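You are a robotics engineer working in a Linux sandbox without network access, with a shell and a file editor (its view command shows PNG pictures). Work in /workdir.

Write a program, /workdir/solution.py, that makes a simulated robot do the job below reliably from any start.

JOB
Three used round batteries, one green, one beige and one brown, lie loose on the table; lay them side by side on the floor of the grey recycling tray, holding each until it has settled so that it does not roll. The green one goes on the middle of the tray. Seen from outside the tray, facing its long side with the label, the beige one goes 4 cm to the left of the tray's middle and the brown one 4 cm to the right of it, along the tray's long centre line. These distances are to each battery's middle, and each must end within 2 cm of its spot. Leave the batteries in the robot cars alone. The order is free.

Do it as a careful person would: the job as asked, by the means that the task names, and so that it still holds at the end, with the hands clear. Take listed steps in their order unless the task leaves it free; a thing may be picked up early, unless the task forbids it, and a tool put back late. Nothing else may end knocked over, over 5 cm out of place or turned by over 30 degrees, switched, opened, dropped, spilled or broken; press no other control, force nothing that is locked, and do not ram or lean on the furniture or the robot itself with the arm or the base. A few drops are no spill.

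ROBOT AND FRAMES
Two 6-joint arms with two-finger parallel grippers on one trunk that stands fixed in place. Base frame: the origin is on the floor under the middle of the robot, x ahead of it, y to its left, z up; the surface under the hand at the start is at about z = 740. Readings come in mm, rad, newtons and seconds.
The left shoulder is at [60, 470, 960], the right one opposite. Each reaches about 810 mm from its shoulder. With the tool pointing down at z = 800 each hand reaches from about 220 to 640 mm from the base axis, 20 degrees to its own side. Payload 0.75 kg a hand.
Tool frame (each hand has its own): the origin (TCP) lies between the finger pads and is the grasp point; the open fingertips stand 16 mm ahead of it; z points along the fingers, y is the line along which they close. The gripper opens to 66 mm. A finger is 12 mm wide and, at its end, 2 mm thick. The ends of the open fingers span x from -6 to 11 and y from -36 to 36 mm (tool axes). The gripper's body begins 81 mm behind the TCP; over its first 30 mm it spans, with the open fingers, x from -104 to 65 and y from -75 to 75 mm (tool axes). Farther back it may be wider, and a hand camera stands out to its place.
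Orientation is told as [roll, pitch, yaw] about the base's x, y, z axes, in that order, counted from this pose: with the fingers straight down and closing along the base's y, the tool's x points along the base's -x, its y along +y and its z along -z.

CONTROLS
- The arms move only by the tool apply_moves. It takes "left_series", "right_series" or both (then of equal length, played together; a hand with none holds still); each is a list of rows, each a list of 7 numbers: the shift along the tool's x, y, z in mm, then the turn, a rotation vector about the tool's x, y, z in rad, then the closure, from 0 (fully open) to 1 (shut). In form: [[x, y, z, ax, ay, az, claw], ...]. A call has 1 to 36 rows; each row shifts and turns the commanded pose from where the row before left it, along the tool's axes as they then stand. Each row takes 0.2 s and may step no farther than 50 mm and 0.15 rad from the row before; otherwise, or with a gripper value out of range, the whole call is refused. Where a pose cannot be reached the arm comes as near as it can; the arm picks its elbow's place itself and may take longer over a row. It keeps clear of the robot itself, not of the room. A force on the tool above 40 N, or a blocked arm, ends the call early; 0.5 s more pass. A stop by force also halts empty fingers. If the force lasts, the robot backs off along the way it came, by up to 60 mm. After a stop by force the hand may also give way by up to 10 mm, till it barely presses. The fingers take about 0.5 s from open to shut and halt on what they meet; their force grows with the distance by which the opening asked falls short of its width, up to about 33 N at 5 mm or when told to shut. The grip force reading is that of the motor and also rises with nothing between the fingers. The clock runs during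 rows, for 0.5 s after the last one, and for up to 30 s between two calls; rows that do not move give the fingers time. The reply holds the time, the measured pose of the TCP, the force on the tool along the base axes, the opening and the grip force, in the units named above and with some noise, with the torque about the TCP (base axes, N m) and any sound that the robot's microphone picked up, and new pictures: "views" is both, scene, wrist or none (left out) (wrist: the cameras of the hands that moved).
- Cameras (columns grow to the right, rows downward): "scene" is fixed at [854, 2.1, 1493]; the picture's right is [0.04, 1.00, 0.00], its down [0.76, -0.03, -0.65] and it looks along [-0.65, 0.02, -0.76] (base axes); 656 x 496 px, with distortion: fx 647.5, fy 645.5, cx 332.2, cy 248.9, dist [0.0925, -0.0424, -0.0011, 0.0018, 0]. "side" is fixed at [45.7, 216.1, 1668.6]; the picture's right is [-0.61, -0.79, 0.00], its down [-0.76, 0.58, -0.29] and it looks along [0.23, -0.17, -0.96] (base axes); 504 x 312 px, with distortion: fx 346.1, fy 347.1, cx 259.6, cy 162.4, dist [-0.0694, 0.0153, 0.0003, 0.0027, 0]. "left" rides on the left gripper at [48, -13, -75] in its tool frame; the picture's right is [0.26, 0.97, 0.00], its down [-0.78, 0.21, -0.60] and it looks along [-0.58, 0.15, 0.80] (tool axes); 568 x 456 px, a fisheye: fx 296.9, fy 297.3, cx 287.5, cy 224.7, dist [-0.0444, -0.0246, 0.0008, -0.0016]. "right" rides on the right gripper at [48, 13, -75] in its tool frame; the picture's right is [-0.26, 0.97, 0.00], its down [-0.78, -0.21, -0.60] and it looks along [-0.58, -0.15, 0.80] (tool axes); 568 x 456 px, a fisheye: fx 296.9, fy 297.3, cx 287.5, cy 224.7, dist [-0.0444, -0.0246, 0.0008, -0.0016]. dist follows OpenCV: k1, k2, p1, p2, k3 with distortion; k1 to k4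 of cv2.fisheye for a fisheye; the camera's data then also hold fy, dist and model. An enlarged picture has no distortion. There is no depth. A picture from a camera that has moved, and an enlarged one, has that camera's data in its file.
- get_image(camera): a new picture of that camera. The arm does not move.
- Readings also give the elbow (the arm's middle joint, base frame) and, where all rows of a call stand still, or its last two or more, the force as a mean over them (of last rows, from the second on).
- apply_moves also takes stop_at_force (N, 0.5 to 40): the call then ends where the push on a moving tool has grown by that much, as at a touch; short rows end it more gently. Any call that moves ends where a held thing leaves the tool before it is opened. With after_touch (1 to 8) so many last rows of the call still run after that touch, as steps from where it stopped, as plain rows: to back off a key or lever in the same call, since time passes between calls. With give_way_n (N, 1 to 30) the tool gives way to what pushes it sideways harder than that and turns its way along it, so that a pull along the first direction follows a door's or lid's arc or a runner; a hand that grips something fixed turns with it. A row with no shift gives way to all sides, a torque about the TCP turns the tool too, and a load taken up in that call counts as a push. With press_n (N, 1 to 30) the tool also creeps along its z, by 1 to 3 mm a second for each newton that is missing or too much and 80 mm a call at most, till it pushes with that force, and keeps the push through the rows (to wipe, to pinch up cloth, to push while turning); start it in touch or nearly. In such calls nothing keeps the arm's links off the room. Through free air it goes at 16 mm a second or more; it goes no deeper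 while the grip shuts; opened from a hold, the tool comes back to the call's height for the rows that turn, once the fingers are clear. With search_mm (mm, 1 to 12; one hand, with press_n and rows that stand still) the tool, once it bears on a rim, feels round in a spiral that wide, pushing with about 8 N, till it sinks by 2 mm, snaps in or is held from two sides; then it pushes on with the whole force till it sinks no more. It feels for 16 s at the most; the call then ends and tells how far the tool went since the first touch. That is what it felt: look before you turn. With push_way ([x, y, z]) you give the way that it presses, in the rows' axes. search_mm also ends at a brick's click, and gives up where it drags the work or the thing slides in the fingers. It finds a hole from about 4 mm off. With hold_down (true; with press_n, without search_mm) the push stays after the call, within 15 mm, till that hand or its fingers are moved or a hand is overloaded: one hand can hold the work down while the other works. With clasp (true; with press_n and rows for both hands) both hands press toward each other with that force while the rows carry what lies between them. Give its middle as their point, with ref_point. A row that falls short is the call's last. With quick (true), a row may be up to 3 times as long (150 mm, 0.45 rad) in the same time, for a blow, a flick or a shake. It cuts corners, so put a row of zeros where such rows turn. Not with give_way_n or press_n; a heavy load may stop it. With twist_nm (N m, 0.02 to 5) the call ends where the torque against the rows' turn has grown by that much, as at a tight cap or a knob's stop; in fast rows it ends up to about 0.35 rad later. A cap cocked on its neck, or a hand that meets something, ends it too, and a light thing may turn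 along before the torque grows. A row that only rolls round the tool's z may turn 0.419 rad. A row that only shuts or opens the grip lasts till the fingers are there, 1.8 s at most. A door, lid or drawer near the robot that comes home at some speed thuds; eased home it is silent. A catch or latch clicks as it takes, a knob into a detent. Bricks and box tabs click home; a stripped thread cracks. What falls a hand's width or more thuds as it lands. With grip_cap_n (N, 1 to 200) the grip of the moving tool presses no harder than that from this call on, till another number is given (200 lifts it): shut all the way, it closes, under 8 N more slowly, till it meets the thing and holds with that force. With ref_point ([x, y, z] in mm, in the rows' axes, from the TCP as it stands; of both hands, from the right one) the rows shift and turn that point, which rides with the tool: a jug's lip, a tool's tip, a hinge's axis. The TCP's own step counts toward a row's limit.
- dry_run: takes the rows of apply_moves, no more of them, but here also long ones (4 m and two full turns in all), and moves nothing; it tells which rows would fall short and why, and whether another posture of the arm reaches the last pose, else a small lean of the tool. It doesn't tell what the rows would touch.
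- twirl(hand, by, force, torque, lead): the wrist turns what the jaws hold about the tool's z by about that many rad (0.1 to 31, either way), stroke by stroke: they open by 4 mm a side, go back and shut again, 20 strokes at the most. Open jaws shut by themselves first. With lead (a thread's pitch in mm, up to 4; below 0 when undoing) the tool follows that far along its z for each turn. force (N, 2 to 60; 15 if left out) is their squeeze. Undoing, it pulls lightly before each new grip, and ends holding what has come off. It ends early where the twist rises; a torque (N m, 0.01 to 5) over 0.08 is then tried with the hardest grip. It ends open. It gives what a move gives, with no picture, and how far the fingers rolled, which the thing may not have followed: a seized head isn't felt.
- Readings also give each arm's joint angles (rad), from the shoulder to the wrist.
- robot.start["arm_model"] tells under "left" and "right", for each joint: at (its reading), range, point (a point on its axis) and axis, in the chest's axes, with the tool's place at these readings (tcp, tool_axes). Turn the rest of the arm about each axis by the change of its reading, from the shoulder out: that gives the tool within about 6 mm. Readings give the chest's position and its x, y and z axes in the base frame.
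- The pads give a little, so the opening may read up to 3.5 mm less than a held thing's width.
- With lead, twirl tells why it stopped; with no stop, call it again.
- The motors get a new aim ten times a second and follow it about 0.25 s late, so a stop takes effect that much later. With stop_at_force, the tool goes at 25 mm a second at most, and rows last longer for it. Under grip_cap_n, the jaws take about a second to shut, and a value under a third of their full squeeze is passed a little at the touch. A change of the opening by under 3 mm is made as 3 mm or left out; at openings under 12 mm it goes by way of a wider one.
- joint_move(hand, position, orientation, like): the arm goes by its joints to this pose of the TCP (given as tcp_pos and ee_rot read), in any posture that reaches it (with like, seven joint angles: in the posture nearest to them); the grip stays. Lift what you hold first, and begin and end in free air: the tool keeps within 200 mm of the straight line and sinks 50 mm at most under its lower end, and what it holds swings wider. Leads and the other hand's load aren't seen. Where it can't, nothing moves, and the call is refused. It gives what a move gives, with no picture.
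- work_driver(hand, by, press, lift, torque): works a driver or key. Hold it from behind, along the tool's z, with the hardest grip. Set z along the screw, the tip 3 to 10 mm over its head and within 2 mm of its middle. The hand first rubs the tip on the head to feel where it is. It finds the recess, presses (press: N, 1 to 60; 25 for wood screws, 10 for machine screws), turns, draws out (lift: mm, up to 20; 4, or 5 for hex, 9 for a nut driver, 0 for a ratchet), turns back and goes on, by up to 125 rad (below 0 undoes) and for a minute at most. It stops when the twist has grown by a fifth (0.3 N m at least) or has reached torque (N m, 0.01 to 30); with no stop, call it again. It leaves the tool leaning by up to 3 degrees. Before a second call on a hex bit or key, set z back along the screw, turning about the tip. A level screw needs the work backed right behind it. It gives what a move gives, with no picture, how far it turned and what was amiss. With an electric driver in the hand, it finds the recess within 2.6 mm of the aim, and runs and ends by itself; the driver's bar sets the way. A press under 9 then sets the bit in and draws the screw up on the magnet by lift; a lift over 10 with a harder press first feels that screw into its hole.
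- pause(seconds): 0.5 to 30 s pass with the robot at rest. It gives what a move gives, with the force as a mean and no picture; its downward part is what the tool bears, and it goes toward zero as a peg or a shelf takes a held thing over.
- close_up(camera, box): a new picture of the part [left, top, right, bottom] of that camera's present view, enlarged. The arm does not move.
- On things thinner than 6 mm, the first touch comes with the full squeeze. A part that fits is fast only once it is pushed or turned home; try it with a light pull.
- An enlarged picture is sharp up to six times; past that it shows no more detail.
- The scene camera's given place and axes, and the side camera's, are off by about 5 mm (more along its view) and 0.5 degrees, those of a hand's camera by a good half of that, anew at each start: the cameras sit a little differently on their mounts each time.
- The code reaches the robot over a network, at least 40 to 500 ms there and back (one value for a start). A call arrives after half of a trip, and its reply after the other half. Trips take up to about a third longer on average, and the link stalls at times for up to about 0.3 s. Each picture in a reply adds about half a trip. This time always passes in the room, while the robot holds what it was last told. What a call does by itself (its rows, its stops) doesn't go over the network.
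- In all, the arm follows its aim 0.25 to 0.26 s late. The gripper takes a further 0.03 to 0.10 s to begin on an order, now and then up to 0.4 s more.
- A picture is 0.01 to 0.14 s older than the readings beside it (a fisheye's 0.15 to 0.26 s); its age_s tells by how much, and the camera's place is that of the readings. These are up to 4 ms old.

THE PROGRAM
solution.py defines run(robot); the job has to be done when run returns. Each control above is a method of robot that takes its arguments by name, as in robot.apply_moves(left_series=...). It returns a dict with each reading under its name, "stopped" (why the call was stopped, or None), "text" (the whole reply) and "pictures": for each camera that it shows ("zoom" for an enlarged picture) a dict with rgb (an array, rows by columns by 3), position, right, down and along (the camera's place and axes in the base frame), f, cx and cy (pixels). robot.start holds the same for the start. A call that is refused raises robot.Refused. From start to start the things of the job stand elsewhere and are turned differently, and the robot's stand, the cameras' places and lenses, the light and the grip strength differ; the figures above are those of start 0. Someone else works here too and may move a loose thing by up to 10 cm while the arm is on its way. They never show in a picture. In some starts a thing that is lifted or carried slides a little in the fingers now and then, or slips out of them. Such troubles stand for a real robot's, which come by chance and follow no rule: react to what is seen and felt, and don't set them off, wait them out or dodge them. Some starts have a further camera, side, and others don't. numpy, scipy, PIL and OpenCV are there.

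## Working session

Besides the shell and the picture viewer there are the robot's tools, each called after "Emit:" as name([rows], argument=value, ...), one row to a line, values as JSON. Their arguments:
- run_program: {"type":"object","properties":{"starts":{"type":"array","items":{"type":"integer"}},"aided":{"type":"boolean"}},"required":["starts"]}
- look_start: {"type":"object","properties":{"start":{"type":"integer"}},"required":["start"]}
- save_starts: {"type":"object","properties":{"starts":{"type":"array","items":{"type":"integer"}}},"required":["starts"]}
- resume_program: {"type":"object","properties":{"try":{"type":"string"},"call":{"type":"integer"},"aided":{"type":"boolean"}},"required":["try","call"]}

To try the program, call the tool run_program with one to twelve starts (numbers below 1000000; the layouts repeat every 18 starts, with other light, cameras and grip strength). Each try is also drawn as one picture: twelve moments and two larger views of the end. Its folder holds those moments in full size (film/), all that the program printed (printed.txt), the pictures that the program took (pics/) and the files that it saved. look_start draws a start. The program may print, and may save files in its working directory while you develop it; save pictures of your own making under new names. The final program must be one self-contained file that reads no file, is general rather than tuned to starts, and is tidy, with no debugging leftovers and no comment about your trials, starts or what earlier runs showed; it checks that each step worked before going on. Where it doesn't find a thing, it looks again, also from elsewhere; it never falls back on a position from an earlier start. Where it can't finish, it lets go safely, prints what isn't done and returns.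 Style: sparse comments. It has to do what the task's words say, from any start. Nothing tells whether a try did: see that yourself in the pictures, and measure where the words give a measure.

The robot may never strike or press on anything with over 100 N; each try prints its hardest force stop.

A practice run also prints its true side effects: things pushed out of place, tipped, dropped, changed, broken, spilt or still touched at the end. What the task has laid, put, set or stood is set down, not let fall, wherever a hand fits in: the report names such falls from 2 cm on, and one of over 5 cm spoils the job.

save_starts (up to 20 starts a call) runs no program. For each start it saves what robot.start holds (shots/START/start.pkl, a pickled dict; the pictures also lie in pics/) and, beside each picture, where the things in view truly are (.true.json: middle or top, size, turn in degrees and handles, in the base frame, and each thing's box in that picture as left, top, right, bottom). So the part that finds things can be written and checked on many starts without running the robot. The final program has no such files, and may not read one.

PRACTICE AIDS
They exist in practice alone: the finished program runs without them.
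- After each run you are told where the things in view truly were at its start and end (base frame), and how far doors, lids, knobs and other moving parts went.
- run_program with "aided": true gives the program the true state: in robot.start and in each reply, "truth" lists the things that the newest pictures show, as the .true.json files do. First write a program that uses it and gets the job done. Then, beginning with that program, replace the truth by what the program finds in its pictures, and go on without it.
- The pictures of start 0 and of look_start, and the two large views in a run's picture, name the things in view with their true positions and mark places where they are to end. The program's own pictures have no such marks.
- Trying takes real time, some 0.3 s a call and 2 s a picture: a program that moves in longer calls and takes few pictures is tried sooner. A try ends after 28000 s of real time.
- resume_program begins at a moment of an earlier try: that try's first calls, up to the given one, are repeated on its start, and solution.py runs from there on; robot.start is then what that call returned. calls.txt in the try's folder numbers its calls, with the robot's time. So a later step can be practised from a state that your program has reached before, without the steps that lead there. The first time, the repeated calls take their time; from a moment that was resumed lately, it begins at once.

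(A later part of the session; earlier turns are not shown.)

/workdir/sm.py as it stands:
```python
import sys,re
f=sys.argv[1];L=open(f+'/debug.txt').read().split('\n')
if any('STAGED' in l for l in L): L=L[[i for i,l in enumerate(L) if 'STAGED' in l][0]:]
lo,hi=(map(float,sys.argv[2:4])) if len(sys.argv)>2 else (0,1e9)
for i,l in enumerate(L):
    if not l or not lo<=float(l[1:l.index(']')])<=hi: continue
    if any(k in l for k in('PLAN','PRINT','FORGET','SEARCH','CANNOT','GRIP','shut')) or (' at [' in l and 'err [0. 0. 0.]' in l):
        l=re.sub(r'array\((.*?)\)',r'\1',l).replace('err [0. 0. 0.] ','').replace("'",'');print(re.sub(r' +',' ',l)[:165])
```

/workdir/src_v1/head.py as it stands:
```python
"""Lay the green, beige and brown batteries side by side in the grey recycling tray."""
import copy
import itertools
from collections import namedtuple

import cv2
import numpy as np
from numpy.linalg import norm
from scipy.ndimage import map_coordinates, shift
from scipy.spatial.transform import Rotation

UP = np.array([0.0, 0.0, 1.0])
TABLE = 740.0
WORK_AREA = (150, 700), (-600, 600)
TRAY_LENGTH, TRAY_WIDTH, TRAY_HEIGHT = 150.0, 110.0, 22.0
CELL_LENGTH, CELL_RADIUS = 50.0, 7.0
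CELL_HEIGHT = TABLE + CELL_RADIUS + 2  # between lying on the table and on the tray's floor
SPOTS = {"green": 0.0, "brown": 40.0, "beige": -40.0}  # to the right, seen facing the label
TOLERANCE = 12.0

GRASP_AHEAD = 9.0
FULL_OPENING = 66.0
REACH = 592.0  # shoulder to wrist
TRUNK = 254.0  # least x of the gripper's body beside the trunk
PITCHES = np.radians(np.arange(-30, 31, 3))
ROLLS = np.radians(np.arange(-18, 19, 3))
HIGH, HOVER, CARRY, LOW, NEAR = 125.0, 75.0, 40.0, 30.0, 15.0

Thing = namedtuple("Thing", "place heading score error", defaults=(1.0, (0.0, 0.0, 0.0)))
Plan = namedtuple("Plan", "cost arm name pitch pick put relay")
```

Emit:
run_program(starts=[108,116,117,118,119,121,122,110])

```text
start 108: the program ran to its end; ended at 363 s after 216 calls; force stops 0; side effects: none; picture: runs/021_start108/film.png
truly, at the start (base frame, mm): rechargeable battery middle [395.0, -143.0, 747.0], turned -90.0 degrees; grey recycling tray floor top [369.0, 47.0, 742.0], turned 64.0 degrees; alkaline battery middle [301.0, 274.0, 747.0], turned -90.0 degrees; alkaline battery middle [513.0, -189.0, 747.0], turned -90.0 degrees; pliers middle [577.0, 137.0, 748.0], turned -98.0 degrees; grey recycling tray middle [369.0, 47.0, 751.0], turned 64.0 degrees; marker pen middle [580.0, 317.0, 749.0], turned -70.0 degrees; empty tape core middle [585.0, -98.0, 749.0], turned -90.0 degrees; tester plunger middle [625.0, -166.0, 759.0], slid to -0.0 (shut 0.0, open 8.0); battery tester middle [625.0, -208.0, 753.0], turned -90.0 degrees; insulating tape middle [640.0, -33.0, 749.0], turned -90.0 degrees; cross screwdriver middle [575.0, 487.0, 755.0], turned -78.0 degrees; blue battery tray middle [605.0, -450.0, 751.0], turned -90.0 degrees;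 computer power plug middle [801.0, 312.0, 744.0], turned -54.0 degrees; distance sensor middle [843.0, 151.0, 792.0], turned -92.0 degrees
truly, at the end (base frame, mm): rechargeable battery middle [374.0, 46.0, 751.0], turned 155.0 degrees; grey recycling tray floor top [370.0, 44.0, 742.0], turned 64.0 degrees; alkaline battery middle [352.0, 12.0, 751.0], turned -25.0 degrees; alkaline battery middle [387.0, 79.0, 751.0], turned -25.0 degrees; cross screwdriver middle [575.0, 487.0, 755.0], turned -78.0 degrees; kitchen scale tare button middle [374.0, 685.0, 759.0], slid to -0.0 (shut 0.0, open 2.0); sponge middle [485.0, -640.0, 756.0]; marker pen middle [580.0, 317.0, 749.0], turned -70.0 degrees; blue battery tray middle [605.0, -450.0, 751.0], turned -90.0 degrees; kitchen scale middle [460.0, 740.0, 749.0], turned -90.0 degrees; sprung charger contact middle [599.0, -687.0, 760.0], slid to -0.0 (shut 0.0, open 3.0); pliers middle [577.0, 137.0, 748.0], turned -98.0 degrees; battery tester middle [625.0, -208.0, 753.0], turned -90.0 degrees; grey recycling tray middle [370.0, 44.0, 751.0], turned 64.0 degrees; charger lid middle [624.0, -705.0, 772.0], turned to -0.0 degrees (shut 0.0, open 105.0); tester plunger middle [625.0, -166.0, 759.0], slid to -0.0 (shut 0.0, open 8.0)
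truly, parts that move: tester plunger slides from 0 (shut) to 8 (open) mm: -0 at the start, -0 to -0 on the way, -0 at the end; kitchen scale tare button slides from 0 (shut) to 2 (open) mm: -0 at the start, -0 to -0 on the way, -0 at the end; charger lid turns from 0 (shut) to 105 (open) degrees: -0 at the start, -0 to -0 on the way, -0 at the end; test wheel turns from 0 (shut) to 360 (open) degrees: -0 at the start, -0 to -0 on the way, -0 at the end; drive wheel turns from 0 (shut) to 360 (open) degrees: -0 at the start, -0 to -0 on the way, -0 at the end; sprung charger contact slides from 0 (shut) to 3 (open) mm: -0 at the start, -0 to -0 on the way, -0 at the end
All three batteries are laid.

start 116: the program ran to its end; ended at 480 s after 344 calls; force stops 0; side effects: none; picture: runs/021_start116/film.png
truly, at the start (base frame, mm): rechargeable battery middle [265.0, -183.0, 747.0], turned -90.0 degrees; grey recycling tray floor top [341.0, 168.0, 742.0], turned 5.0 degrees; alkaline battery middle [241.0, 239.0, 747.0], turned -90.0 degrees; alkaline battery middle [345.0, -107.0, 747.0], turned -90.0 degrees; empty tape core middle [485.0, -66.0, 749.0], turned -90.0 degrees; grey recycling tray middle [341.0, 168.0, 751.0], turned 5.0 degrees; marker pen middle [480.0, 349.0, 749.0], turned -70.0 degrees; tester plunger middle [525.0, -134.0, 759.0], slid to -0.0 (shut 0.0, open 8.0); insulating tape middle [540.0, -1.0, 749.0], turned -90.0 degrees; pliers middle [477.0, 169.0, 748.0], turned -98.0 degrees; battery tester middle [525.0, -176.0, 753.0], turned -90.0 degrees; cross screwdriver middle [475.0, 519.0, 755.0], turned -78.0 degrees; computer power plug middle [701.0, 312.0, 744.0], turned -54.0 degrees; jumper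 wire middle [771.0, 327.0, 810.0]; distance sensor middle [743.0, 151.0, 792.0], turned -92.0 degrees; jumper wire middle [786.0, 345.0, 802.0]
truly, at the end (base frame, mm): rechargeable battery middle [345.0, 164.0, 751.0], turned -85.0 degrees; grey recycling tray floor top [341.0, 168.0, 742.0], turned 5.0 degrees; alkaline battery middle [306.0, 169.0, 751.0], turned -87.0 degrees; alkaline battery middle [380.0, 169.0, 751.0], turned -85.0 degrees; blue battery tray middle [505.0, -450.0, 751.0], turned -90.0 degrees; cross screwdriver middle [475.0, 519.0, 755.0], turned -78.0 degrees; marker pen middle [480.0, 349.0, 749.0], turned -70.0 degrees; sponge middle [385.0, -640.0, 756.0]; grey recycling tray middle [341.0, 168.0, 751.0], turned 5.0 degrees; pliers middle [477.0, 169.0, 748.0], turned -98.0 degrees; sprung charger contact middle [499.0, -687.0, 760.0], slid to -0.0 (shut 0.0, open 3.0); test wheel middle [655.0, -376.0, 790.0], turned to -0.0 degrees (shut 0.0, open 360.0); kitchen scale middle [360.0, 740.0, 749.0], turned -90.0 degrees; battery tester middle [525.0, -176.0, 753.0], turned -90.0 degrees; charger lid middle [524.0, -705.0, 772.0], turned to -0.0 degrees (shut 0.0, open 105.0); battery charger middle [520.0, -705.0, 754.0], turned -90.0 degrees
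truly, parts that move: tester plunger slides from 0 (shut) to 8 (open) mm: -0 at the start, -0 to -0 on the way, -0 at the end; kitchen scale tare button slides from 0 (shut) to 2 (open) mm: -0 at the start, -0 to -0 on the way, -0 at the end; test wheel turns from 0 (shut) to 360 (open) degrees: -0 at the start, -0 to -0 on the way, -0 at the end; charger lid turns from 0 (shut) to 105 (open) degrees: -0 at the start, -0 to -0 on the way, -0 at the end; sprung charger contact slides from 0 (shut) to 3 (open) mm: -0 at the start, -0 to -0 on the way, -0 at the end
Setback: the fingers did not close on the brown battery
All three batteries are laid.

start 117: the program ran to its end; ended at 431 s after 285 calls; force stops 0; side effects: none; picture: runs/021_start117/film.png
truly, at the start (base frame, mm): rechargeable battery middle [439.0, -106.0, 747.0], turned -90.0 degrees; grey recycling tray floor top [349.0, 135.0, 742.0], turned 104.0 degrees; alkaline battery middle [286.0, 272.0, 747.0], turned -90.0 degrees; alkaline battery middle [361.0, -154.0, 747.0], turned -90.0 degrees; grey recycling tray middle [349.0, 135.0, 751.0], turned 104.0 degrees; pliers middle [475.0, 130.0, 748.0], turned -98.0 degrees; marker pen middle [478.0, 310.0, 749.0], turned -70.0 degrees; empty tape core middle [483.0, -105.0, 749.0], turned -90.0 degrees; tester plunger middle [523.0, -173.0, 759.0], slid to -0.0 (shut 0.0, open 8.0); insulating tape middle [538.0, -40.0, 749.0], turned -90.0 degrees; cross screwdriver middle [473.0, 480.0, 755.0], turned -78.0 degrees; battery tester middle [523.0, -215.0, 753.0], turned -90.0 degrees
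truly, at the end (base frame, mm): rechargeable battery middle [349.0, 131.0, 751.0], turned 14.0 degrees; grey recycling tray floor top [350.0, 134.0, 742.0], turned 104.0 degrees; alkaline battery middle [359.0, 95.0, 751.0], turned 15.0 degrees; alkaline battery middle [340.0, 175.0, 751.0], turned 15.0 degrees; cross screwdriver middle [473.0, 480.0, 755.0], turned -78.0 degrees; sponge middle [435.0, -590.0, 756.0]; marker pen middle [478.0, 310.0, 749.0], turned -70.0 degrees; blue battery tray middle [555.0, -400.0, 751.0], turned -90.0 degrees; battery tester middle [523.0, -215.0, 753.0], turned -90.0 degrees; grey recycling tray middle [350.0, 134.0, 751.0], turned 104.0 degrees; kitchen scale tare button middle [324.0, 735.0, 759.0], slid to -0.0 (shut 0.0, open 2.0); sprung charger contact middle [549.0, -637.0, 760.0], slid to -0.0 (shut 0.0, open 3.0); tester plunger middle [523.0, -173.0, 759.0], slid to -0.0 (shut 0.0, open 8.0); pliers middle [475.0, 130.0, 748.0], turned -98.0 degrees; charger lid middle [574.0, -655.0, 772.0], turned to -0.0 degrees (shut 0.0, open 105.0); battery charger middle [570.0, -655.0, 754.0], turned -90.0 degrees
truly, parts that move: tester plunger slides from 0 (shut) to 8 (open) mm: -0 at the start, -0 to -0 on the way, -0 at the end; kitchen scale tare button slides from 0 (shut) to 2 (open) mm: -0 at the start, -0 to -0 on the way, -0 at the end; test wheel turns from 0 (shut) to 360 (open) degrees: -0 at the start, -0 to -0 on the way, -0 at the end; charger lid turns from 0 (shut) to 105 (open) degrees: -0 at the start, -0 to -0 on the way, -0 at the end; drive wheel turns from 0 (shut) to 360 (open) degrees: -0 at the start, -0 to -0 on the way, -0 at the end; sprung charger contact slides from 0 (shut) to 3 (open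) mm: -0 at the start, -0 to -0 on the way, -0 at the end
All three batteries are laid.

start 118: the program ran to its end; ended at 939 s after 628 calls; force stops 0; side effects: none; picture: runs/021_start118/film.png
truly, at the start (base frame, mm): rechargeable battery middle [298.0, -141.0, 747.0], turned -90.0 degrees; grey recycling tray floor top [272.0, 65.0, 742.0], turned -177.0 degrees; alkaline battery middle [319.0, 337.0, 747.0], turned -90.0 degrees; alkaline battery middle [251.0, -70.0, 747.0], turned -90.0 degrees; grey recycling tray middle [272.0, 65.0, 751.0], turned -177.0 degrees; empty tape core middle [421.0, -105.0, 749.0], turned -90.0 degrees; marker pen middle [416.0, 310.0, 749.0], turned -70.0 degrees; pliers middle [413.0, 130.0, 748.0], turned -98.0 degrees; insulating tape middle [476.0, -40.0, 749.0], turned -90.0 degrees; tester plunger middle [461.0, -173.0, 759.0], slid to -0.0 (shut 0.0, open 8.0); battery tester middle [461.0, -215.0, 753.0], turned -90.0 degrees; cross screwdriver middle [411.0, 480.0, 755.0], turned -78.0 degrees
truly, at the end (base frame, mm): rechargeable battery middle [288.0, 54.0, 751.0], turned -85.0 degrees; grey recycling tray floor top [285.0, 57.0, 742.0], turned -175.0 degrees; alkaline battery middle [321.0, 56.0, 751.0], turned -87.0 degrees; alkaline battery middle [247.0, 49.0, 751.0], turned -86.0 degrees; cross screwdriver middle [411.0, 480.0, 755.0], turned -78.0 degrees; marker pen middle [416.0, 310.0, 749.0], turned -70.0 degrees; sponge middle [385.0, -590.0, 756.0]; blue battery tray middle [505.0, -400.0, 751.0], turned -90.0 degrees; battery tester middle [461.0, -215.0, 753.0], turned -90.0 degrees; sprung charger contact middle [499.0, -637.0, 760.0], slid to -0.0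 (shut 0.0, open 3.0); charger lid middle [524.0, -655.0, 772.0], turned to -0.0 degrees (shut 0.0, open 105.0); tester plunger middle [461.0, -173.0, 759.0], slid to -0.0 (shut 0.0, open 8.0); battery charger middle [520.0, -655.0, 754.0], turned -90.0 degrees; pliers middle [413.0, 130.0, 748.0], turned -98.0 degrees; iron cord middle [633.0, -525.0, 748.0]; test wheel middle [655.0, -326.0, 790.0], turned to -0.0 degrees (shut 0.0, open 360.0)
truly, parts that move: tester plunger slides from 0 (shut) to 8 (open) mm: -0 at the start, -0 to -0 on the way, -0 at the end; kitchen scale tare button slides from 0 (shut) to 2 (open) mm: -0 at the start, -0 to -0 on the way, -0 at the end; charger lid turns from 0 (shut) to 105 (open) degrees: -0 at the start, -0 to -0 on the way, -0 at the end; test wheel turns from 0 (shut) to 360 (open) degrees: -0 at the start, -0 to -0 on the way, -0 at the end; drive wheel turns from 0 (shut) to 360 (open) degrees: -0 at the start, -0 to -0 on the way, -0 at the end; upload button slides from 0 (shut) to 1 (open) mm: -0 at the start, -0 to -0 on the way, -0 at the end; sprung charger contact slides from 0 (shut) to 3 (open) mm: -0 at the start, -0 to -0 on the way, -0 at the end
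Setback: the tray could not be made out from above
Setback: the tray could not be made out from above
Setback: the tray's label could not be made out
All three batteries are laid.

start 119: the program ran to its end; ended at 323 s after 217 calls; force stops 0; side effects: none; picture: runs/021_start119/film.png
truly, at the start (base frame, mm): rechargeable battery middle [371.0, -68.0, 747.0], turned -90.0 degrees; grey recycling tray floor top [419.0, 99.0, 742.0], turned 133.0 degrees; alkaline battery middle [414.0, 382.0, 747.0], turned -90.0 degrees; alkaline battery middle [523.0, -76.0, 747.0], turned -90.0 degrees; empty tape core middle [570.0, -155.0, 749.0], turned -90.0 degrees; grey recycling tray middle [419.0, 99.0, 751.0], turned 133.0 degrees; tester plunger middle [610.0, -223.0, 759.0], slid to -0.0 (shut 0.0, open 8.0); insulating tape middle [625.0, -90.0, 749.0], turned -90.0 degrees; battery tester middle [610.0, -265.0, 753.0], turned -90.0 degrees; marker pen middle [565.0, 260.0, 749.0], turned -70.0 degrees; pliers middle [562.0, 80.0, 748.0], turned -98.0 degrees; cross screwdriver middle [560.0, 430.0, 755.0], turned -78.0 degrees; blue battery tray middle [555.0, -450.0, 751.0], turned -90.0 degrees; drive wheel middle [781.0, -139.0, 773.0], turned to -0.0 degrees (shut 0.0, open 360.0); jumper wire middle [800.0, -100.0, 809.0]; test wheel middle [705.0, -376.0, 790.0], turned to -0.0 degrees (shut 0.0, open 360.0)
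truly, at the end (base frame, mm): rechargeable battery middle [427.0, 96.0, 751.0], turned 42.0 degrees; grey recycling tray floor top [420.0, 99.0, 742.0], turned 133.0 degrees; alkaline battery middle [447.0, 71.0, 751.0], turned -134.0 degrees; alkaline battery middle [396.0, 129.0, 751.0], turned 44.0 degrees; cross screwdriver middle [560.0, 430.0, 755.0], turned -78.0 degrees; sponge middle [435.0, -640.0, 756.0]; blue battery tray middle [555.0, -450.0, 751.0], turned -90.0 degrees; marker pen middle [565.0, 260.0, 749.0], turned -70.0 degrees; kitchen scale middle [410.0, 740.0, 749.0], turned -90.0 degrees; battery tester middle [610.0, -265.0, 753.0], turned -90.0 degrees; sprung charger contact middle [549.0, -687.0, 760.0], slid to -0.0 (shut 0.0, open 3.0); grey recycling tray middle [420.0, 99.0, 751.0], turned 133.0 degrees; tester plunger middle [610.0, -223.0, 759.0], slid to -0.0 (shut 0.0, open 8.0); charger lid middle [574.0, -705.0, 772.0], turned to -0.0 degrees (shut 0.0, open 105.0); test wheel middle [705.0, -376.0, 790.0], turned to -0.0 degrees (shut 0.0, open 360.0); battery charger middle [570.0, -705.0, 754.0], turned -90.0 degrees
truly, parts that move: tester plunger slides from 0 (shut) to 8 (open) mm: -0 at the start, -0 to -0 on the way, -0 at the end; drive wheel turns from 0 (shut) to 360 (open) degrees: -0 at the start, -0 to -0 on the way, -0 at the end; test wheel turns from 0 (shut) to 360 (open) degrees: -0 at the start, -0 to -0 on the way, -0 at the end; kitchen scale tare button slides from 0 (shut) to 2 (open) mm: -0 at the start, -0 to -0 on the way, -0 at the end; charger lid turns from 0 (shut) to 105 (open) degrees: -0 at the start, -0 to -0 on the way, -0 at the end; upload button slides from 0 (shut) to 1 (open) mm: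 -0 at the start, -0 to -0 on the way, -0 at the end; sprung charger contact slides from 0 (shut) to 3 (open) mm: -0 at the start, -0 to -0 on the way, -0 at the end
All three batteries are laid.

start 121: the program ran to its end; ended at 249 s after 174 calls; force stops 0; side effects: none; picture: runs/021_start121/film.png
truly, at the start (base frame, mm): rechargeable battery middle [435.0, -147.0, 747.0], turned -90.0 degrees; grey recycling tray floor top [385.0, 73.0, 742.0], turned 129.0 degrees; alkaline battery middle [342.0, 268.0, 747.0], turned -90.0 degrees; alkaline battery middle [511.0, -20.0, 747.0], turned -90.0 degrees; marker pen middle [582.0, 310.0, 749.0], turned -70.0 degrees; pliers middle [579.0, 130.0, 748.0], turned -98.0 degrees; grey recycling tray middle [385.0, 73.0, 751.0], turned 129.0 degrees; cross screwdriver middle [577.0, 480.0, 755.0], turned -78.0 degrees; empty tape core middle [587.0, -105.0, 749.0], turned -90.0 degrees; tester plunger middle [627.0, -173.0, 759.0], slid to -0.0 (shut 0.0, open 8.0); computer power plug middle [751.0, 362.0, 744.0], turned -54.0 degrees; insulating tape middle [642.0, -40.0, 749.0], turned -90.0 degrees; distance sensor middle [793.0, 201.0, 792.0], turned -92.0 degrees; battery tester middle [627.0, -215.0, 753.0], turned -90.0 degrees; jumper wire middle [829.0, 173.0, 827.0]; wireless module middle [822.0, 196.0, 792.0], turned -92.0 degrees
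truly, at the end (base frame, mm): rechargeable battery middle [386.0, 81.0, 751.0], turned -141.0 degrees; grey recycling tray floor top [386.0, 74.0, 742.0], turned 128.0 degrees; alkaline battery middle [410.0, 48.0, 751.0], turned 38.0 degrees; alkaline battery middle [368.0, 106.0, 751.0], turned -141.0 degrees; sponge middle [435.0, -590.0, 756.0]; blue battery tray middle [555.0, -400.0, 751.0], turned -90.0 degrees; cross screwdriver middle [577.0, 480.0, 755.0], turned -78.0 degrees; marker pen middle [582.0, 310.0, 749.0], turned -70.0 degrees; sprung charger contact middle [549.0, -637.0, 760.0], slid to -0.0 (shut 0.0, open 3.0); charger lid middle [574.0, -655.0, 772.0], turned to -0.0 degrees (shut 0.0, open 105.0); battery charger middle [570.0, -655.0, 754.0], turned -90.0 degrees; iron cord middle [683.0, -525.0, 748.0]; grey recycling tray middle [386.0, 74.0, 751.0], turned 128.0 degrees; battery tester middle [627.0, -215.0, 753.0], turned -90.0 degrees; test wheel middle [705.0, -326.0, 790.0], turned to -0.0 degrees (shut 0.0, open 360.0); kitchen scale middle [410.0, 790.0, 749.0], turned -90.0 degrees
truly, parts that move: tester plunger slides from 0 (shut) to 8 (open) mm: -0 at the start, -0 to -0 on the way, -0 at the end; charger lid turns from 0 (shut) to 105 (open) degrees: -0 at the start, -0 to -0 on the way, -0 at the end; test wheel turns from 0 (shut) to 360 (open) degrees: -0 at the start, -0 to -0 on the way, -0 at the end; drive wheel turns from 0 (shut) to 360 (open) degrees: -0 at the start, -0 to -0 on the way, -0 at the end; kitchen scale tare button slides from 0 (shut) to 2 (open) mm: -0 at the start, -0 to -0 on the way, -0 at the end; sprung charger contact slides from 0 (shut) to 3 (open) mm: -0 at the start, -0 to -0 on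 the way, -0 at the end
All three batteries are laid.

start 122: the program ran to its end; ended at 383 s after 217 calls; force stops 0; side effects: none; picture: runs/021_start122/film.png
truly, at the start (base frame, mm): rechargeable battery middle [304.0, -241.0, 747.0], turned -90.0 degrees; grey recycling tray floor top [318.0, -59.0, 742.0], turned 127.0 degrees; alkaline battery middle [412.0, 126.0, 747.0], turned -90.0 degrees; alkaline battery middle [376.0, -328.0, 747.0], turned -90.0 degrees; tester plunger middle [525.0, -323.0, 759.0], slid to -0.0 (shut 0.0, open 8.0); battery tester middle [525.0, -365.0, 753.0], turned -90.0 degrees; empty tape core middle [485.0, -255.0, 749.0], turned -90.0 degrees; blue battery tray middle [505.0, -500.0, 751.0], turned -90.0 degrees; test wheel middle [655.0, -426.0, 790.0], turned to -0.0 degrees (shut 0.0, open 360.0); grey recycling tray middle [318.0, -59.0, 751.0], turned 127.0 degrees; insulating tape middle [540.0, -190.0, 749.0], turned -90.0 degrees; pliers middle [477.0, -20.0, 748.0], turned -98.0 degrees; motor test rig middle [675.0, -400.0, 770.0], turned -90.0 degrees; marker pen middle [480.0, 160.0, 749.0], turned -70.0 degrees; practice board middle [660.0, -540.0, 744.0], turned -82.0 degrees; sponge middle [385.0, -690.0, 756.0]
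truly, at the end (base frame, mm): rechargeable battery middle [315.0, -62.0, 751.0], turned -143.0 degrees; grey recycling tray floor top [318.0, -58.0, 742.0], turned 128.0 degrees; alkaline battery middle [329.0, -93.0, 751.0], turned -143.0 degrees; alkaline battery middle [289.0, -26.0, 751.0], turned -142.0 degrees; cross screwdriver middle [475.0, 330.0, 755.0], turned -78.0 degrees; blue battery tray middle [505.0, -500.0, 751.0], turned -90.0 degrees; battery tester middle [525.0, -365.0, 753.0], turned -90.0 degrees; kitchen scale tare button middle [274.0, 635.0, 759.0], slid to -0.0 (shut 0.0, open 2.0); tester plunger middle [525.0, -323.0, 759.0], slid to -0.0 (shut 0.0, open 8.0); empty tape core middle [485.0, -255.0, 749.0], turned -90.0 degrees; sponge middle [385.0, -690.0, 756.0]; kitchen scale middle [360.0, 690.0, 749.0], turned -90.0 degrees; test wheel middle [655.0, -426.0, 790.0], turned to -0.0 degrees (shut 0.0, open 360.0); marker pen middle [480.0, 160.0, 749.0], turned -70.0 degrees; insulating tape middle [540.0, -190.0, 749.0], turned -90.0 degrees; motor test rig middle [675.0, -400.0, 770.0], turned -90.0 degrees
truly, parts that move: tester plunger slides from 0 (shut) to 8 (open) mm: -0 at the start, -0 to -0 on the way, -0 at the end; test wheel turns from 0 (shut) to 360 (open) degrees: -0 at the start, -0 to -0 on the way, -0 at the end; kitchen scale tare button slides from 0 (shut) to 2 (open) mm: -0 at the start, -0 to -0 on the way, -0 at the end; drive wheel turns from 0 (shut) to 360 (open) degrees: -0 at the start, -0 to -0 on the way, -0 at the end
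All three batteries are laid.

start 110: the program ran to its end; ended at 272 s after 183 calls; force stops 0; side effects: none; picture: runs/021_start110/film.png
truly, at the start (base frame, mm): rechargeable battery middle [290.0, -167.0, 747.0], turned -90.0 degrees; grey recycling tray floor top [290.0, 31.0, 742.0], turned -105.0 degrees; alkaline battery middle [339.0, 169.0, 747.0], turned -90.0 degrees; alkaline battery middle [343.0, -218.0, 747.0], turned -90.0 degrees; pliers middle [423.0, 30.0, 748.0], turned -98.0 degrees; marker pen middle [426.0, 210.0, 749.0], turned -70.0 degrees; grey recycling tray middle [290.0, 31.0, 751.0], turned -105.0 degrees; empty tape core middle [431.0, -205.0, 749.0], turned -90.0 degrees; insulating tape middle [486.0, -140.0, 749.0], turned -90.0 degrees; tester plunger middle [471.0, -273.0, 759.0], slid to -0.0 (shut 0.0, open 8.0); cross screwdriver middle [421.0, 380.0, 755.0], turned -77.0 degrees; battery tester middle [471.0, -315.0, 753.0], turned -90.0 degrees; distance sensor middle [793.0, 101.0, 792.0], turned -92.0 degrees; computer power plug middle [751.0, 263.0, 744.0], turned -54.0 degrees; jumper wire middle [829.0, 73.0, 827.0]; wireless module middle [822.0, 96.0, 792.0], turned -92.0 degrees
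truly, at the end (base frame, mm): rechargeable battery middle [291.0, 29.0, 751.0], turned 165.0 degrees; grey recycling tray floor top [290.0, 31.0, 742.0], turned -105.0 degrees; alkaline battery middle [291.0, 71.0, 751.0], turned -17.0 degrees; alkaline battery middle [279.0, -9.0, 751.0], turned 166.0 degrees; cross screwdriver middle [421.0, 380.0, 755.0], turned -77.0 degrees; battery tester middle [471.0, -315.0, 753.0], turned -90.0 degrees; tester plunger middle [471.0, -273.0, 759.0], slid to -0.0 (shut 0.0, open 8.0); kitchen scale tare button middle [324.0, 635.0, 759.0], slid to -0.0 (shut 0.0, open 2.0); blue battery tray middle [555.0, -500.0, 751.0], turned -90.0 degrees; marker pen middle [426.0, 210.0, 749.0], turned -70.0 degrees; empty tape core middle [431.0, -205.0, 749.0], turned -90.0 degrees; sponge middle [435.0, -690.0, 756.0]; kitchen scale middle [410.0, 690.0, 749.0], turned -90.0 degrees; insulating tape middle [486.0, -140.0, 749.0], turned -90.0 degrees; sprung charger contact middle [549.0, -737.0, 760.0], slid to -0.0 (shut 0.0, open 3.0); motor test rig middle [725.0, -400.0, 770.0], turned -90.0 degrees
truly, parts that move: tester plunger slides from 0 (shut) to 8 (open) mm: -0 at the start, -0 to -0 on the way, -0 at the end; kitchen scale tare button slides from 0 (shut) to 2 (open) mm: -0 at the start, -0 to -0 on the way, -0 at the end; test wheel turns from 0 (shut) to 360 (open) degrees: -0 at the start, -0 to -0 on the way, -0 at the end; charger lid turns from 0 (shut) to 105 (open) degrees: -0 at the start, -0 to -0 on the way, -0 at the end; drive wheel turns from 0 (shut) to 360 (open) degrees: -0 at the start, -0 to -0 on the way, -0 at the end; sprung charger contact slides from 0 (shut) to 3 (open) mm: -0 at the start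, -0 to -0 on the way, -0 at the end
All three batteries are laid.
```

```bash
cd /workdir; python sm.py runs/021_start118 | head -120
```

```text
[24] PLAN (beige, left, 0.1, 0, [ 0., -0.], -90, [ 0., -0.], -87, None, 0.0, [0., 0.], 34, 0.0)
[32] GRIP 0.0 [0. 0.] 34 0.0 room 192.4
[52] #7 at [318.6 335.2 747.8] gap 34 sag -1.3 {beige: [317.2 333.6] 87d s0.87 off[ 1.7 -1.3]} 
[54] shut [319.3 334.5 747.9] gap 13.2
[97] PLAN (green, right, 0.5, -6, [ 6. , -0.3], 87, [5.9, 3.1], 91, None, 0.0, [0., 0.], 34, 0.0)
[111] GRIP 0.0 [0. 0.] 34 0.0 room 28.8
[131] #20 at [ 300.6 -136.4 748.2] gap 34 sag -1.3 {green: [ 301.3 -134.7] 85d s0.69 off[-1.8 0.6]} {beige}
[133] shut [ 300.4 -136.3 748.6] gap 13.2
[172] PLAN (brown, right, 8.6, -12, [12.6, 8.1], 86, [11.9, 12. ], 90, None, 0.0, [0., 0.], 34, 0.0)
[188] GRIP 0.0 [0. 0.] 34 0.0 room 79.9
[204] #33 at [252.8 -65.6 750.9] gap 34 sag -1.1 {brown: [253.9 -63.4] 86d s0.75 off[-2.3 0.9]} {beige, green}
[206] shut [253.2 -65.3 751.2] gap 13.0
[228] PRINT Setback: the tray could not be made out from above
[264] PLAN (brown, left, 10.7, -6, [-5.8, 3.4], -94, [-6., 18.], -89, None, 0.0, [0., 0.], 34, 0.0)
[277] GRIP 0.0 [0. 0.] 34 0.0 room 87.2
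[288] #50 at [250.7 -74.3 751.6] gap 34 sag -0.4 {brown: [248.8 -74.7] 88d s0.86 off[ 0.5 -1.9]} {beige, green}
[290] shut [250.9 -73.9 751.6] gap 13.0
[342] PLAN (brown, left, 19.2, 15, [ 0.6, 15. ], -2, [ 7.5, 13. ], -30, [270. 168.] 150d s1.00, 1.57, [0., 0.], 63, 6.0)
[361] GRIP 1.57 [0. 0.] 63 6.0 room 2.5
[376] #67 at [224.8 51.2 751.9] gap 63 sag 1.7 {green: [280.1 52.7] 93d s0.67 off[ 1. 55.4], brown: [223.8 49.9] 89d s0.33 off[ 1.3 -1. ]} {green, beige}
[378] shut [225. 50.8 752.1] gap 49.1
[427] PLAN (brown, left, 11.8, 0, [ 0., -0.], -120, [ 0.8, 21. ], -92, None, 0.0, [0., 0.], 34, 0.0)
[444] GRIP 0.0 [0. 0.] 34 0.0 room 34.2
[463] #78 at [273.7 165.8 747.6] gap 34 sag -1.5 {brown: [273.4 167. ] 60d s0.81 off[-0.9 -0.8]} {beige}
[465] shut [273.3 165.2 747.9] gap 13.2
[513] PLAN (brown, left, 14.5, 12, [-0.1, 12. ], 1, [ 6. , 10.4], -30, [270. 168.] 150d s1.00, 1.57, [0., 0.], 63, 6.1)
[530] GRIP 1.57 [0. 0.] 63 6.0 room 0.1
[544] #94 at [228.6 41.9 752.2] gap 63 sag 2.0 {green: [283.1 48.4] 93d s0.65 off[-4.1 54.7], brown: [228.1 41.1] 92d s0.44 off[ 0.8 -0.6]} {green, beige}
[546] shut [228.8 41.5 752.4] gap 49.1
[606] PLAN (brown, left, 2.6, 0, [ 0., -0.], -119, [-0.4, 9. ], -87, None, 0.0, [0., 0.], 34, 0.0)
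[621] GRIP 0.0 [0. 0.] 34 0.0 room 40.5
[641] #108 at [268.5 168.1 748.4] gap 34 sag -1.0 {brown: [267.8 168.8] 61d s0.81 off[-0.2 -1. ]} {beige}
[643] shut [269.2 168.3 748.7] gap 13.2
[654] FORGET tray [261.6 49. ] 181d s0.60
[670] PRINT Setback: the tray could not be made out from above
[713] CANNOT left [[215.8, 300.9, 808. ]]
[728] CANNOT left [[215.8, 300.9, 808. ]]
[739] CANNOT left [[215.8, 300.9, 808. ]]
[752] CANNOT left [[207.8, 293. , 808. ]]
[763] FORGET tray [263.8 348.3] 135d s0.61
[763] PRINT Setback: the trays label could not be made out
[763] SEARCH
[856] PLAN (green, left, 0.0, 0, [ 0., -0.], -89, [ 0., -0.], -86, None, 0.0, [0., 0.], 34, 0.0)
[869] PLAN (brown, left, 4.2, -3, [-2.6, 1.5], -119, [-3.3, 11.9], -88, None, 0.0, [0., 0.], 34, 0.0)
[879] GRIP 0.0 [0. 0.] 34 0.0 room 49.0
[896] #166 at [267.2 167.2 748.5] gap 34 sag -0.8 {brown: [267.2 169.4] 60d s0.80 off[-1.9 -1.1]} {beige, green}
[898] shut [267.7 167.4 748.6] gap 13.2
[938] PRINT All three batteries are laid.
```

```bash
cd /workdir; wc -l src/*.py; cat src/head.py src/motion.py
```

```text
   52 src/debug.py
   65 src/exp1.py
   22 src/exp2.py
   17 src/exp3.py
   24 src/exp4.py
   43 src/head.py
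  424 src/job.py
  248 src/motion.py
  174 src/motion_old.py
   32 src/stage.py
  259 src/vision.py
 1360 total
"""Lay the green, beige and brown batteries side by side in the grey recycling tray."""
import copy
import functools
import itertools
import re
from collections import defaultdict, namedtuple

import cv2
import numpy as np
from numpy.linalg import norm
from scipy.ndimage import map_coordinates, shift
from scipy.spatial.transform import Rotation

UP = np.array([0.0, 0.0, 1.0])
TABLE = 740.0
WORK_AREA = (150, 700), (-600, 600)
TRAY_LENGTH, TRAY_WIDTH, TRAY_HEIGHT = 150.0, 110.0, 22.0
CELL_LENGTH, CELL_RADIUS = 50.0, 7.0
CELL_HEIGHT = TABLE + CELL_RADIUS + 2  # between lying on the table and on the tray's floor
SPOTS = {"green": 0.0, "brown": 40.0, "beige": -40.0}  # to the right, seen facing the label
NAMES = ("tray", *SPOTS)
TOLERANCE = 12.0

GRASP_AHEAD = 9.0
FULL_OPENING = 66.0
REACH = 592.0  # shoulder to wrist
TRUNK = 181.0  # x of the beam that carries the arms
PITCHES = np.radians(np.arange(-30, 31, 3))
ROLLS = np.radians(np.arange(-21, 22, 3))
HIGH, HOVER, CARRY, LOW, NEAR = 125.0, 75.0, 40.0, 30.0, 15.0

Thing = namedtuple("Thing", "place heading score error", defaults=(1.0, (0.0, 0.0, 0.0)))
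Plan = namedtuple("Plan", "cost arm name grip pitch pick put relay")
Grip = namedtuple("Grip", "cost skew shift opening")

# By skew against the battery: cost, shift along and across it, and opening.
# A grip askew or by the ends only serves to fetch a battery from a tight place.
GRIPS = {
    0.0: [(0, 0, 0, 34), (0.7, 0, 0, 27)] + [(2, along, across, 28) for along in (-12, 0, 12) for across in (-3, 3)],
    np.pi / 2: [(6 + abs(across) / 8, 0, across, 63) for across in (0, -4, 4)],
    **{np.pi / 2 + skew: [(9, 0, across, 66) for across in (-2, 2)] for skew in (-0.25, 0.25)},
    **{skew: [(10, 0, 0, 34 + 22 * abs(skew))] for skew in (-0.9, -0.45, 0.45, 0.9)},
}
# ---------------------------------------------------------------- arms

def unit(angle):
    return np.array([np.cos(angle), np.sin(angle), 0.0])


def level(vector):
    return unit(np.arctan2(vector[1], vector[0]))


def wrap(angle, period=2 * np.pi):
    return (angle + period / 2) % period - period / 2


def turn(vector):
    return cv2.Rodrigues(np.asarray(vector, float))[0]


def turn_vector(matrix):
    return Rotation.from_matrix(matrix).as_rotvec()


def hand_axes(heading, pitch=0.0, roll=0.0):
    """Tool axes for a battery along `heading`, tipped about the closing line and about the battery."""
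    return turn(UP * heading) @ turn([roll, 0, 0]) @ turn([0, pitch, 0]) @ np.diag([-1.0, 1, -1])


def split_axes(axes):
    """The lean (a level rotation vector) and the heading that make up these tool axes."""
    way = np.cross(-UP, axes[:, 2])
    lean = way * np.arctan2(norm(way), -axes[2, 2]) / max(norm(way), 1e-9)
    ahead = turn(-lean) @ -axes[:, 0]
    return lean, np.arctan2(ahead[1], ahead[0])


class Setback(Exception):
    """A step did not work out; the job looks again and carries on."""


class Arm:
    """One arm. Its poses are those of the grasp point, where a held battery's middle lies."""

    JOINTS = [0, 1, 3, 4, 5, 6]

    def __init__(self, robot, side):
        self.robot, self.side = robot, side
        self.sign = 1 if side == "left" else -1
        model = robot.start["arm_model"][side]
        chest = np.array(robot.start["chest position"], float)
        self.zero, self.points, self.pins = (np.array(model[key], float)[self.JOINTS] for key in ("at", "point", "axis"))
        self.points += chest
        self.pins /= norm(self.pins, axis=1, keepdims=True)
        self.tool = Rotation.from_matrix(np.array(model["tool_axes"]).T).as_matrix()
        self.tip = chest + model["tcp"] + GRASP_AHEAD * self.tool[:, 2]
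        self.shoulder = self.points[1]
        self.forearm = norm(self.tip - self.points[4])
        self.read(robot.start)
        self.command = self.aim = (self.place, self.axes)
        self.opening = FULL_OPENING
        self.sag = 0.0
        self.in_step = False

    def read(self, reply):
        self.axes = Rotation.from_euler("xyz", reply[self.side + "_ee_rot"]).as_matrix() @ hand_axes(0)
        self.place = reply[self.side + "_tcp_pos"] + GRASP_AHEAD * self.axes[:, 2]
        self.gap = reply[self.side + "_finger_gap"]
        self.push = reply.get(self.side + "_mean force", reply[self.side + "_force"])[2]
        self.joints = np.array(reply[self.side + "_joint angles"])[self.JOINTS]
        short = max(map(float, re.findall(r"short by ([\d.]+) mm", reply["text"])), default=0)
        if reply["stopped"] or short > 2:
            self.command = self.aim = (self.place, self.axes)
            self.in_step = False
            raise Setback(f"the {self.side} arm was stopped: {reply['stopped'] or 'it fell short'}")
        if short:
            self.in_step = False

    def forward(self, joints):
        spin, offset, points, pins = np.eye(3), np.zeros(3), [], []
        for point, pin, angle in zip(self.points, self.pins, joints - self.zero):
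            points.append(spin @ point + offset)
            pins.append(spin @ pin)
            step = turn(pins[-1] * angle)
            spin, offset = step @ spin, step @ (offset - points[-1]) + points[-1]
        place = spin @ self.tip + offset
        return place, spin @ self.tool, np.vstack([np.cross(pins, place - points).T, np.transpose(pins)])

    def inverse(self, place, axes, joints):
        for _ in range(60):
            at, at_axes, jacobian = self.forward(joints)
            miss = np.r_[place - at, turn_vector(axes @ at_axes.T)]
            if norm(miss[:3]) < 0.02 and norm(miss[3:]) < 1e-4:
                return joints
            step = np.linalg.lstsq(jacobian, miss, rcond=None)[0]
            joints = joints + step * min(1, 0.3 / abs(step).max())
        raise Setback(f"a pose is out of the {self.side} arm's reach")

    def dead_band(self, place):
        """How far each joint's command has to lead it, against friction and weight, to turn it down and up."""
        lever = norm((place - self.shoulder)[:2])
        return np.array([[-2.5, -0.083 * lever, -17, -2.5, -4, -4], [2.5, -2, 1, 2.5, 5, 4]]) / 1000

    def bearing(self, place):
        return np.arctan2(*(place - self.shoulder)[1::-1])

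    def stretch(self, place, axes):
        return norm(place - self.forearm * axes[:, 2] - self.shoulder)

    def wrist_turn(self, place, axes):
        return wrap(split_axes(axes)[1] - self.bearing(place))

    def strains(self, place, heading, margin=0.0):
        """The cost of holding a battery that lies here, for each pitch, way round and roll."""
        pitch, yaw, roll = np.meshgrid(PITCHES, [heading, heading + np.pi], ROLLS, indexing="ij")
        ahead, aside = -np.sin(pitch), np.sin(roll) * np.cos(pitch)
        pointing = np.stack([ahead * np.cos(yaw) - aside * np.sin(yaw), ahead * np.sin(yaw) + aside * np.cos(yaw),
                             -np.cos(roll) * np.cos(pitch)], axis=-1)
        reach = REACH - norm(place - self.forearm * pointing - self.shoulder, axis=-1)
        lean, along, across = -pointing[..., 0], abs(np.cos(yaw) * np.cos(pitch)), abs(np.sin(yaw) * np.cos(roll))
        fingers, body = 50 * lean - 19 * along - 55 * across, 140 * lean - 62 - 11 * across
        trunk = place[0] + np.minimum(fingers, body) - TRUNK
        wrist = abs(wrap(yaw - self.bearing(place)))
        cost = ((roll / 0.11) ** 2 + (pitch / 0.28) ** 2 + (wrist / 2.2) ** 4
                + (np.maximum(47 - reach, 0) / 18) ** 2 + (np.maximum(20 - trunk, 0) / 12) ** 2)
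        return np.where((np.minimum(reach, trunk) >= margin) & (wrist < 2.7), cost, np.inf)

    def holds(self, thing, margin=0.0, stay=False):
        """For each pitch, the least cost of holding a battery that lies so, and the heading and roll for it."""
        costs = self.strains(thing.place, thing.heading, margin)
        if stay:
            costs[:, int(unit(thing.heading) @ self.aim[1][:, 0] < 0)] += 3
        flips, rolls = np.divmod(costs.reshape(len(PITCHES), -1).argmin(axis=1), len(ROLLS))
        return costs.min(axis=(1, 2)), thing.heading + np.pi * flips, ROLLS[rolls]

    def within_reach(self, place, axes):
        return place - max(self.stretch(place, axes) - REACH, 0) * unit(self.bearing(place)), axes

    def above(self, place, axes, height):
        """A pose over a place: first straight up, then back along the fingers."""
        return self.within_reach(place + (min(height, LOW) + self.sag) * UP - max(height - LOW, 0) * axes[:, 2], axes)

    def line(self, start, end, shares):
        """Poses along a straight line, turning the way that the wrist allows."""
        leans = [split_axes(axes)[0] for _, axes in (start, end)]
        headings = [self.bearing(place) + self.wrist_turn(place, axes) for place, axes in (start, end)]
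        return [(start[0] + s * (end[0] - start[0]),
                 turn(leans[0] + s * (leans[1] - leans[0])) @ hand_axes(headings[0] + s * (headings[1] - headings[0])))
                for s in shares]

    def rows(self, poses, longest=48.0, widest=0.145):
        rows, (place, axes) = [], self.command
        tcp = place - GRASP_AHEAD * axes[:, 2]
        for place, new_axes in poses:
            new_tcp = place - GRASP_AHEAD * new_axes[:, 2]
            slide, spin = axes.T @ (new_tcp - tcp), turn_vector(axes.T @ new_axes)
            parts = int(max(norm(slide) / longest, norm(spin) / widest)) + 1
            for part in range(parts):
                step = np.r_[turn(-spin * part / parts) @ slide / parts, spin / parts, 1 - self.opening / FULL_OPENING]
                rows.append(step.tolist())
            tcp, axes = new_tcp, new_axes
        return rows

    def can_follow(self, poses):
        path = [pose for leg in zip([self.command] + poses, poses) for pose in self.line(*leg, (0.33, 0.67, 1))]
        reply = self.robot.dry_run(**{self.side + "_series": self.rows(path, np.inf, np.inf)})
        return "short" not in reply["text"]

    def play(self, poses):
        rows = self.rows(poses)
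        for first in range(0, len(rows), 36):
            self.read(self.robot.apply_moves(**{self.side + "_series": rows[first:first + 36]}))
        self.command = poses[-1]

    def synchronise(self):
        """Rows are steps from the commanded pose, which is unknown at the start and after a stop."""
        pose = (self.place, self.axes)
        self.read(self.robot.joint_move(
            hand=self.side, position=(self.place - GRASP_AHEAD * self.axes[:, 2]).tolist(),
            orientation=Rotation.from_matrix(self.axes @ hand_axes(0)).as_euler("xyz").tolist(),
            like=np.insert(self.joints, 2, 0).tolist()))
        self.command = self.aim = pose
        self.in_step = True

    def move(self, place, axes=None, step=30.0, start=None):
        """Go straight to a pose, leading each joint through its dead band."""
        end = (np.array(place, float), self.aim[1] if axes is None else axes)
        start = start or (self.place, self.axes)
        swing = abs(self.wrist_turn(*end) + self.bearing(end[0]) - self.wrist_turn(*start) - self.bearing(start[0]))
        count = int(max(norm(end[0] - start[0]) / step, swing / 0.12, norm(turn_vector(end[1] @ start[1].T)) / 0.1)) + 1
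        shares = np.arange(1, count + 1) / count
        if count > 2:
            shares = np.r_[0.4 / count, shares[:-1], 1 - 0.3 / count, 1]
        joints = self.inverse(*start, self.joints)
        lead = self.inverse(*self.command, joints) - joints
        poses = []
        for pose in self.line(start, end, shares):
            ahead = self.inverse(*pose, joints)
            lead = np.clip(lead + 12 * (ahead - joints), *self.dead_band(pose[0]))
            joints = ahead
            poses.append(self.forward(joints + lead)[:2])
        self.play(poses + poses[-1:] * 2)
        self.aim = end

    def rise(self, height):
        missing = CELL_HEIGHT + self.sag + height - self.place[2]
        if missing > 5:
            self.move(*self.above(self.place - self.sag * UP, self.aim[1], missing), step=12)

    def park(self):
        home = np.array([330.0, self.sign * 430, TABLE + 190])
        if norm(self.place - home) > 20:
            self.rise(HOVER)
            self.opening = FULL_OPENING
            self.move(home, hand_axes(-self.sign * 1.0), step=40)
        self.sag = 0.0

    def holding(self):
        return self.opening == 0 and self.gap > 4

    def grip(self, opening, wait=3):
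        self.opening = opening
        self.play([self.command] * wait)

    def feel_down(self):
        """Sink in small steps till the hand meets a surface and stays there."""
        pushes, stalls = [self.push], 0
        while stalls == 0 or (self.push < min(pushes[-4:]) + 3.5 and stalls < 7):
            if self.aim[0][2] < CELL_HEIGHT - 30:
                raise Setback("the hand met no surface")
            height = self.place[2]
            self.move(self.aim[0] - 2 * UP, start=self.aim)
            stalls = stalls + 1 if height - self.place[2] < 1 else 0
            pushes += [self.push] * (stalls == 0)

    def ease_off(self):
        """Draw the shoulder up till the hand just stirs, so that moving fingers drag nothing along."""
        height, joints = self.place[2], self.inverse(self.place, self.axes, self.joints)
        lead = self.dead_band(self.place).mean(axis=0)
        for _ in range(16):
            self.play([self.forward(joints + lead)[:2]] * 3)
            if self.place[2] > height + 0.5:
                break
            lead[1] -= 0.003
        self.aim = (self.place, self.aim[1])

    def note_surface(self):
        """With the fingertips on a surface, learn how far the hand hangs below its reading."""
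        tips = self.place[2] + 7 * self.axes[2, 2] - abs(self.axes[2, :2]) @ [6, self.gap / 2 + 3]
        self.sag = tips + CELL_RADIUS - CELL_HEIGHT
```

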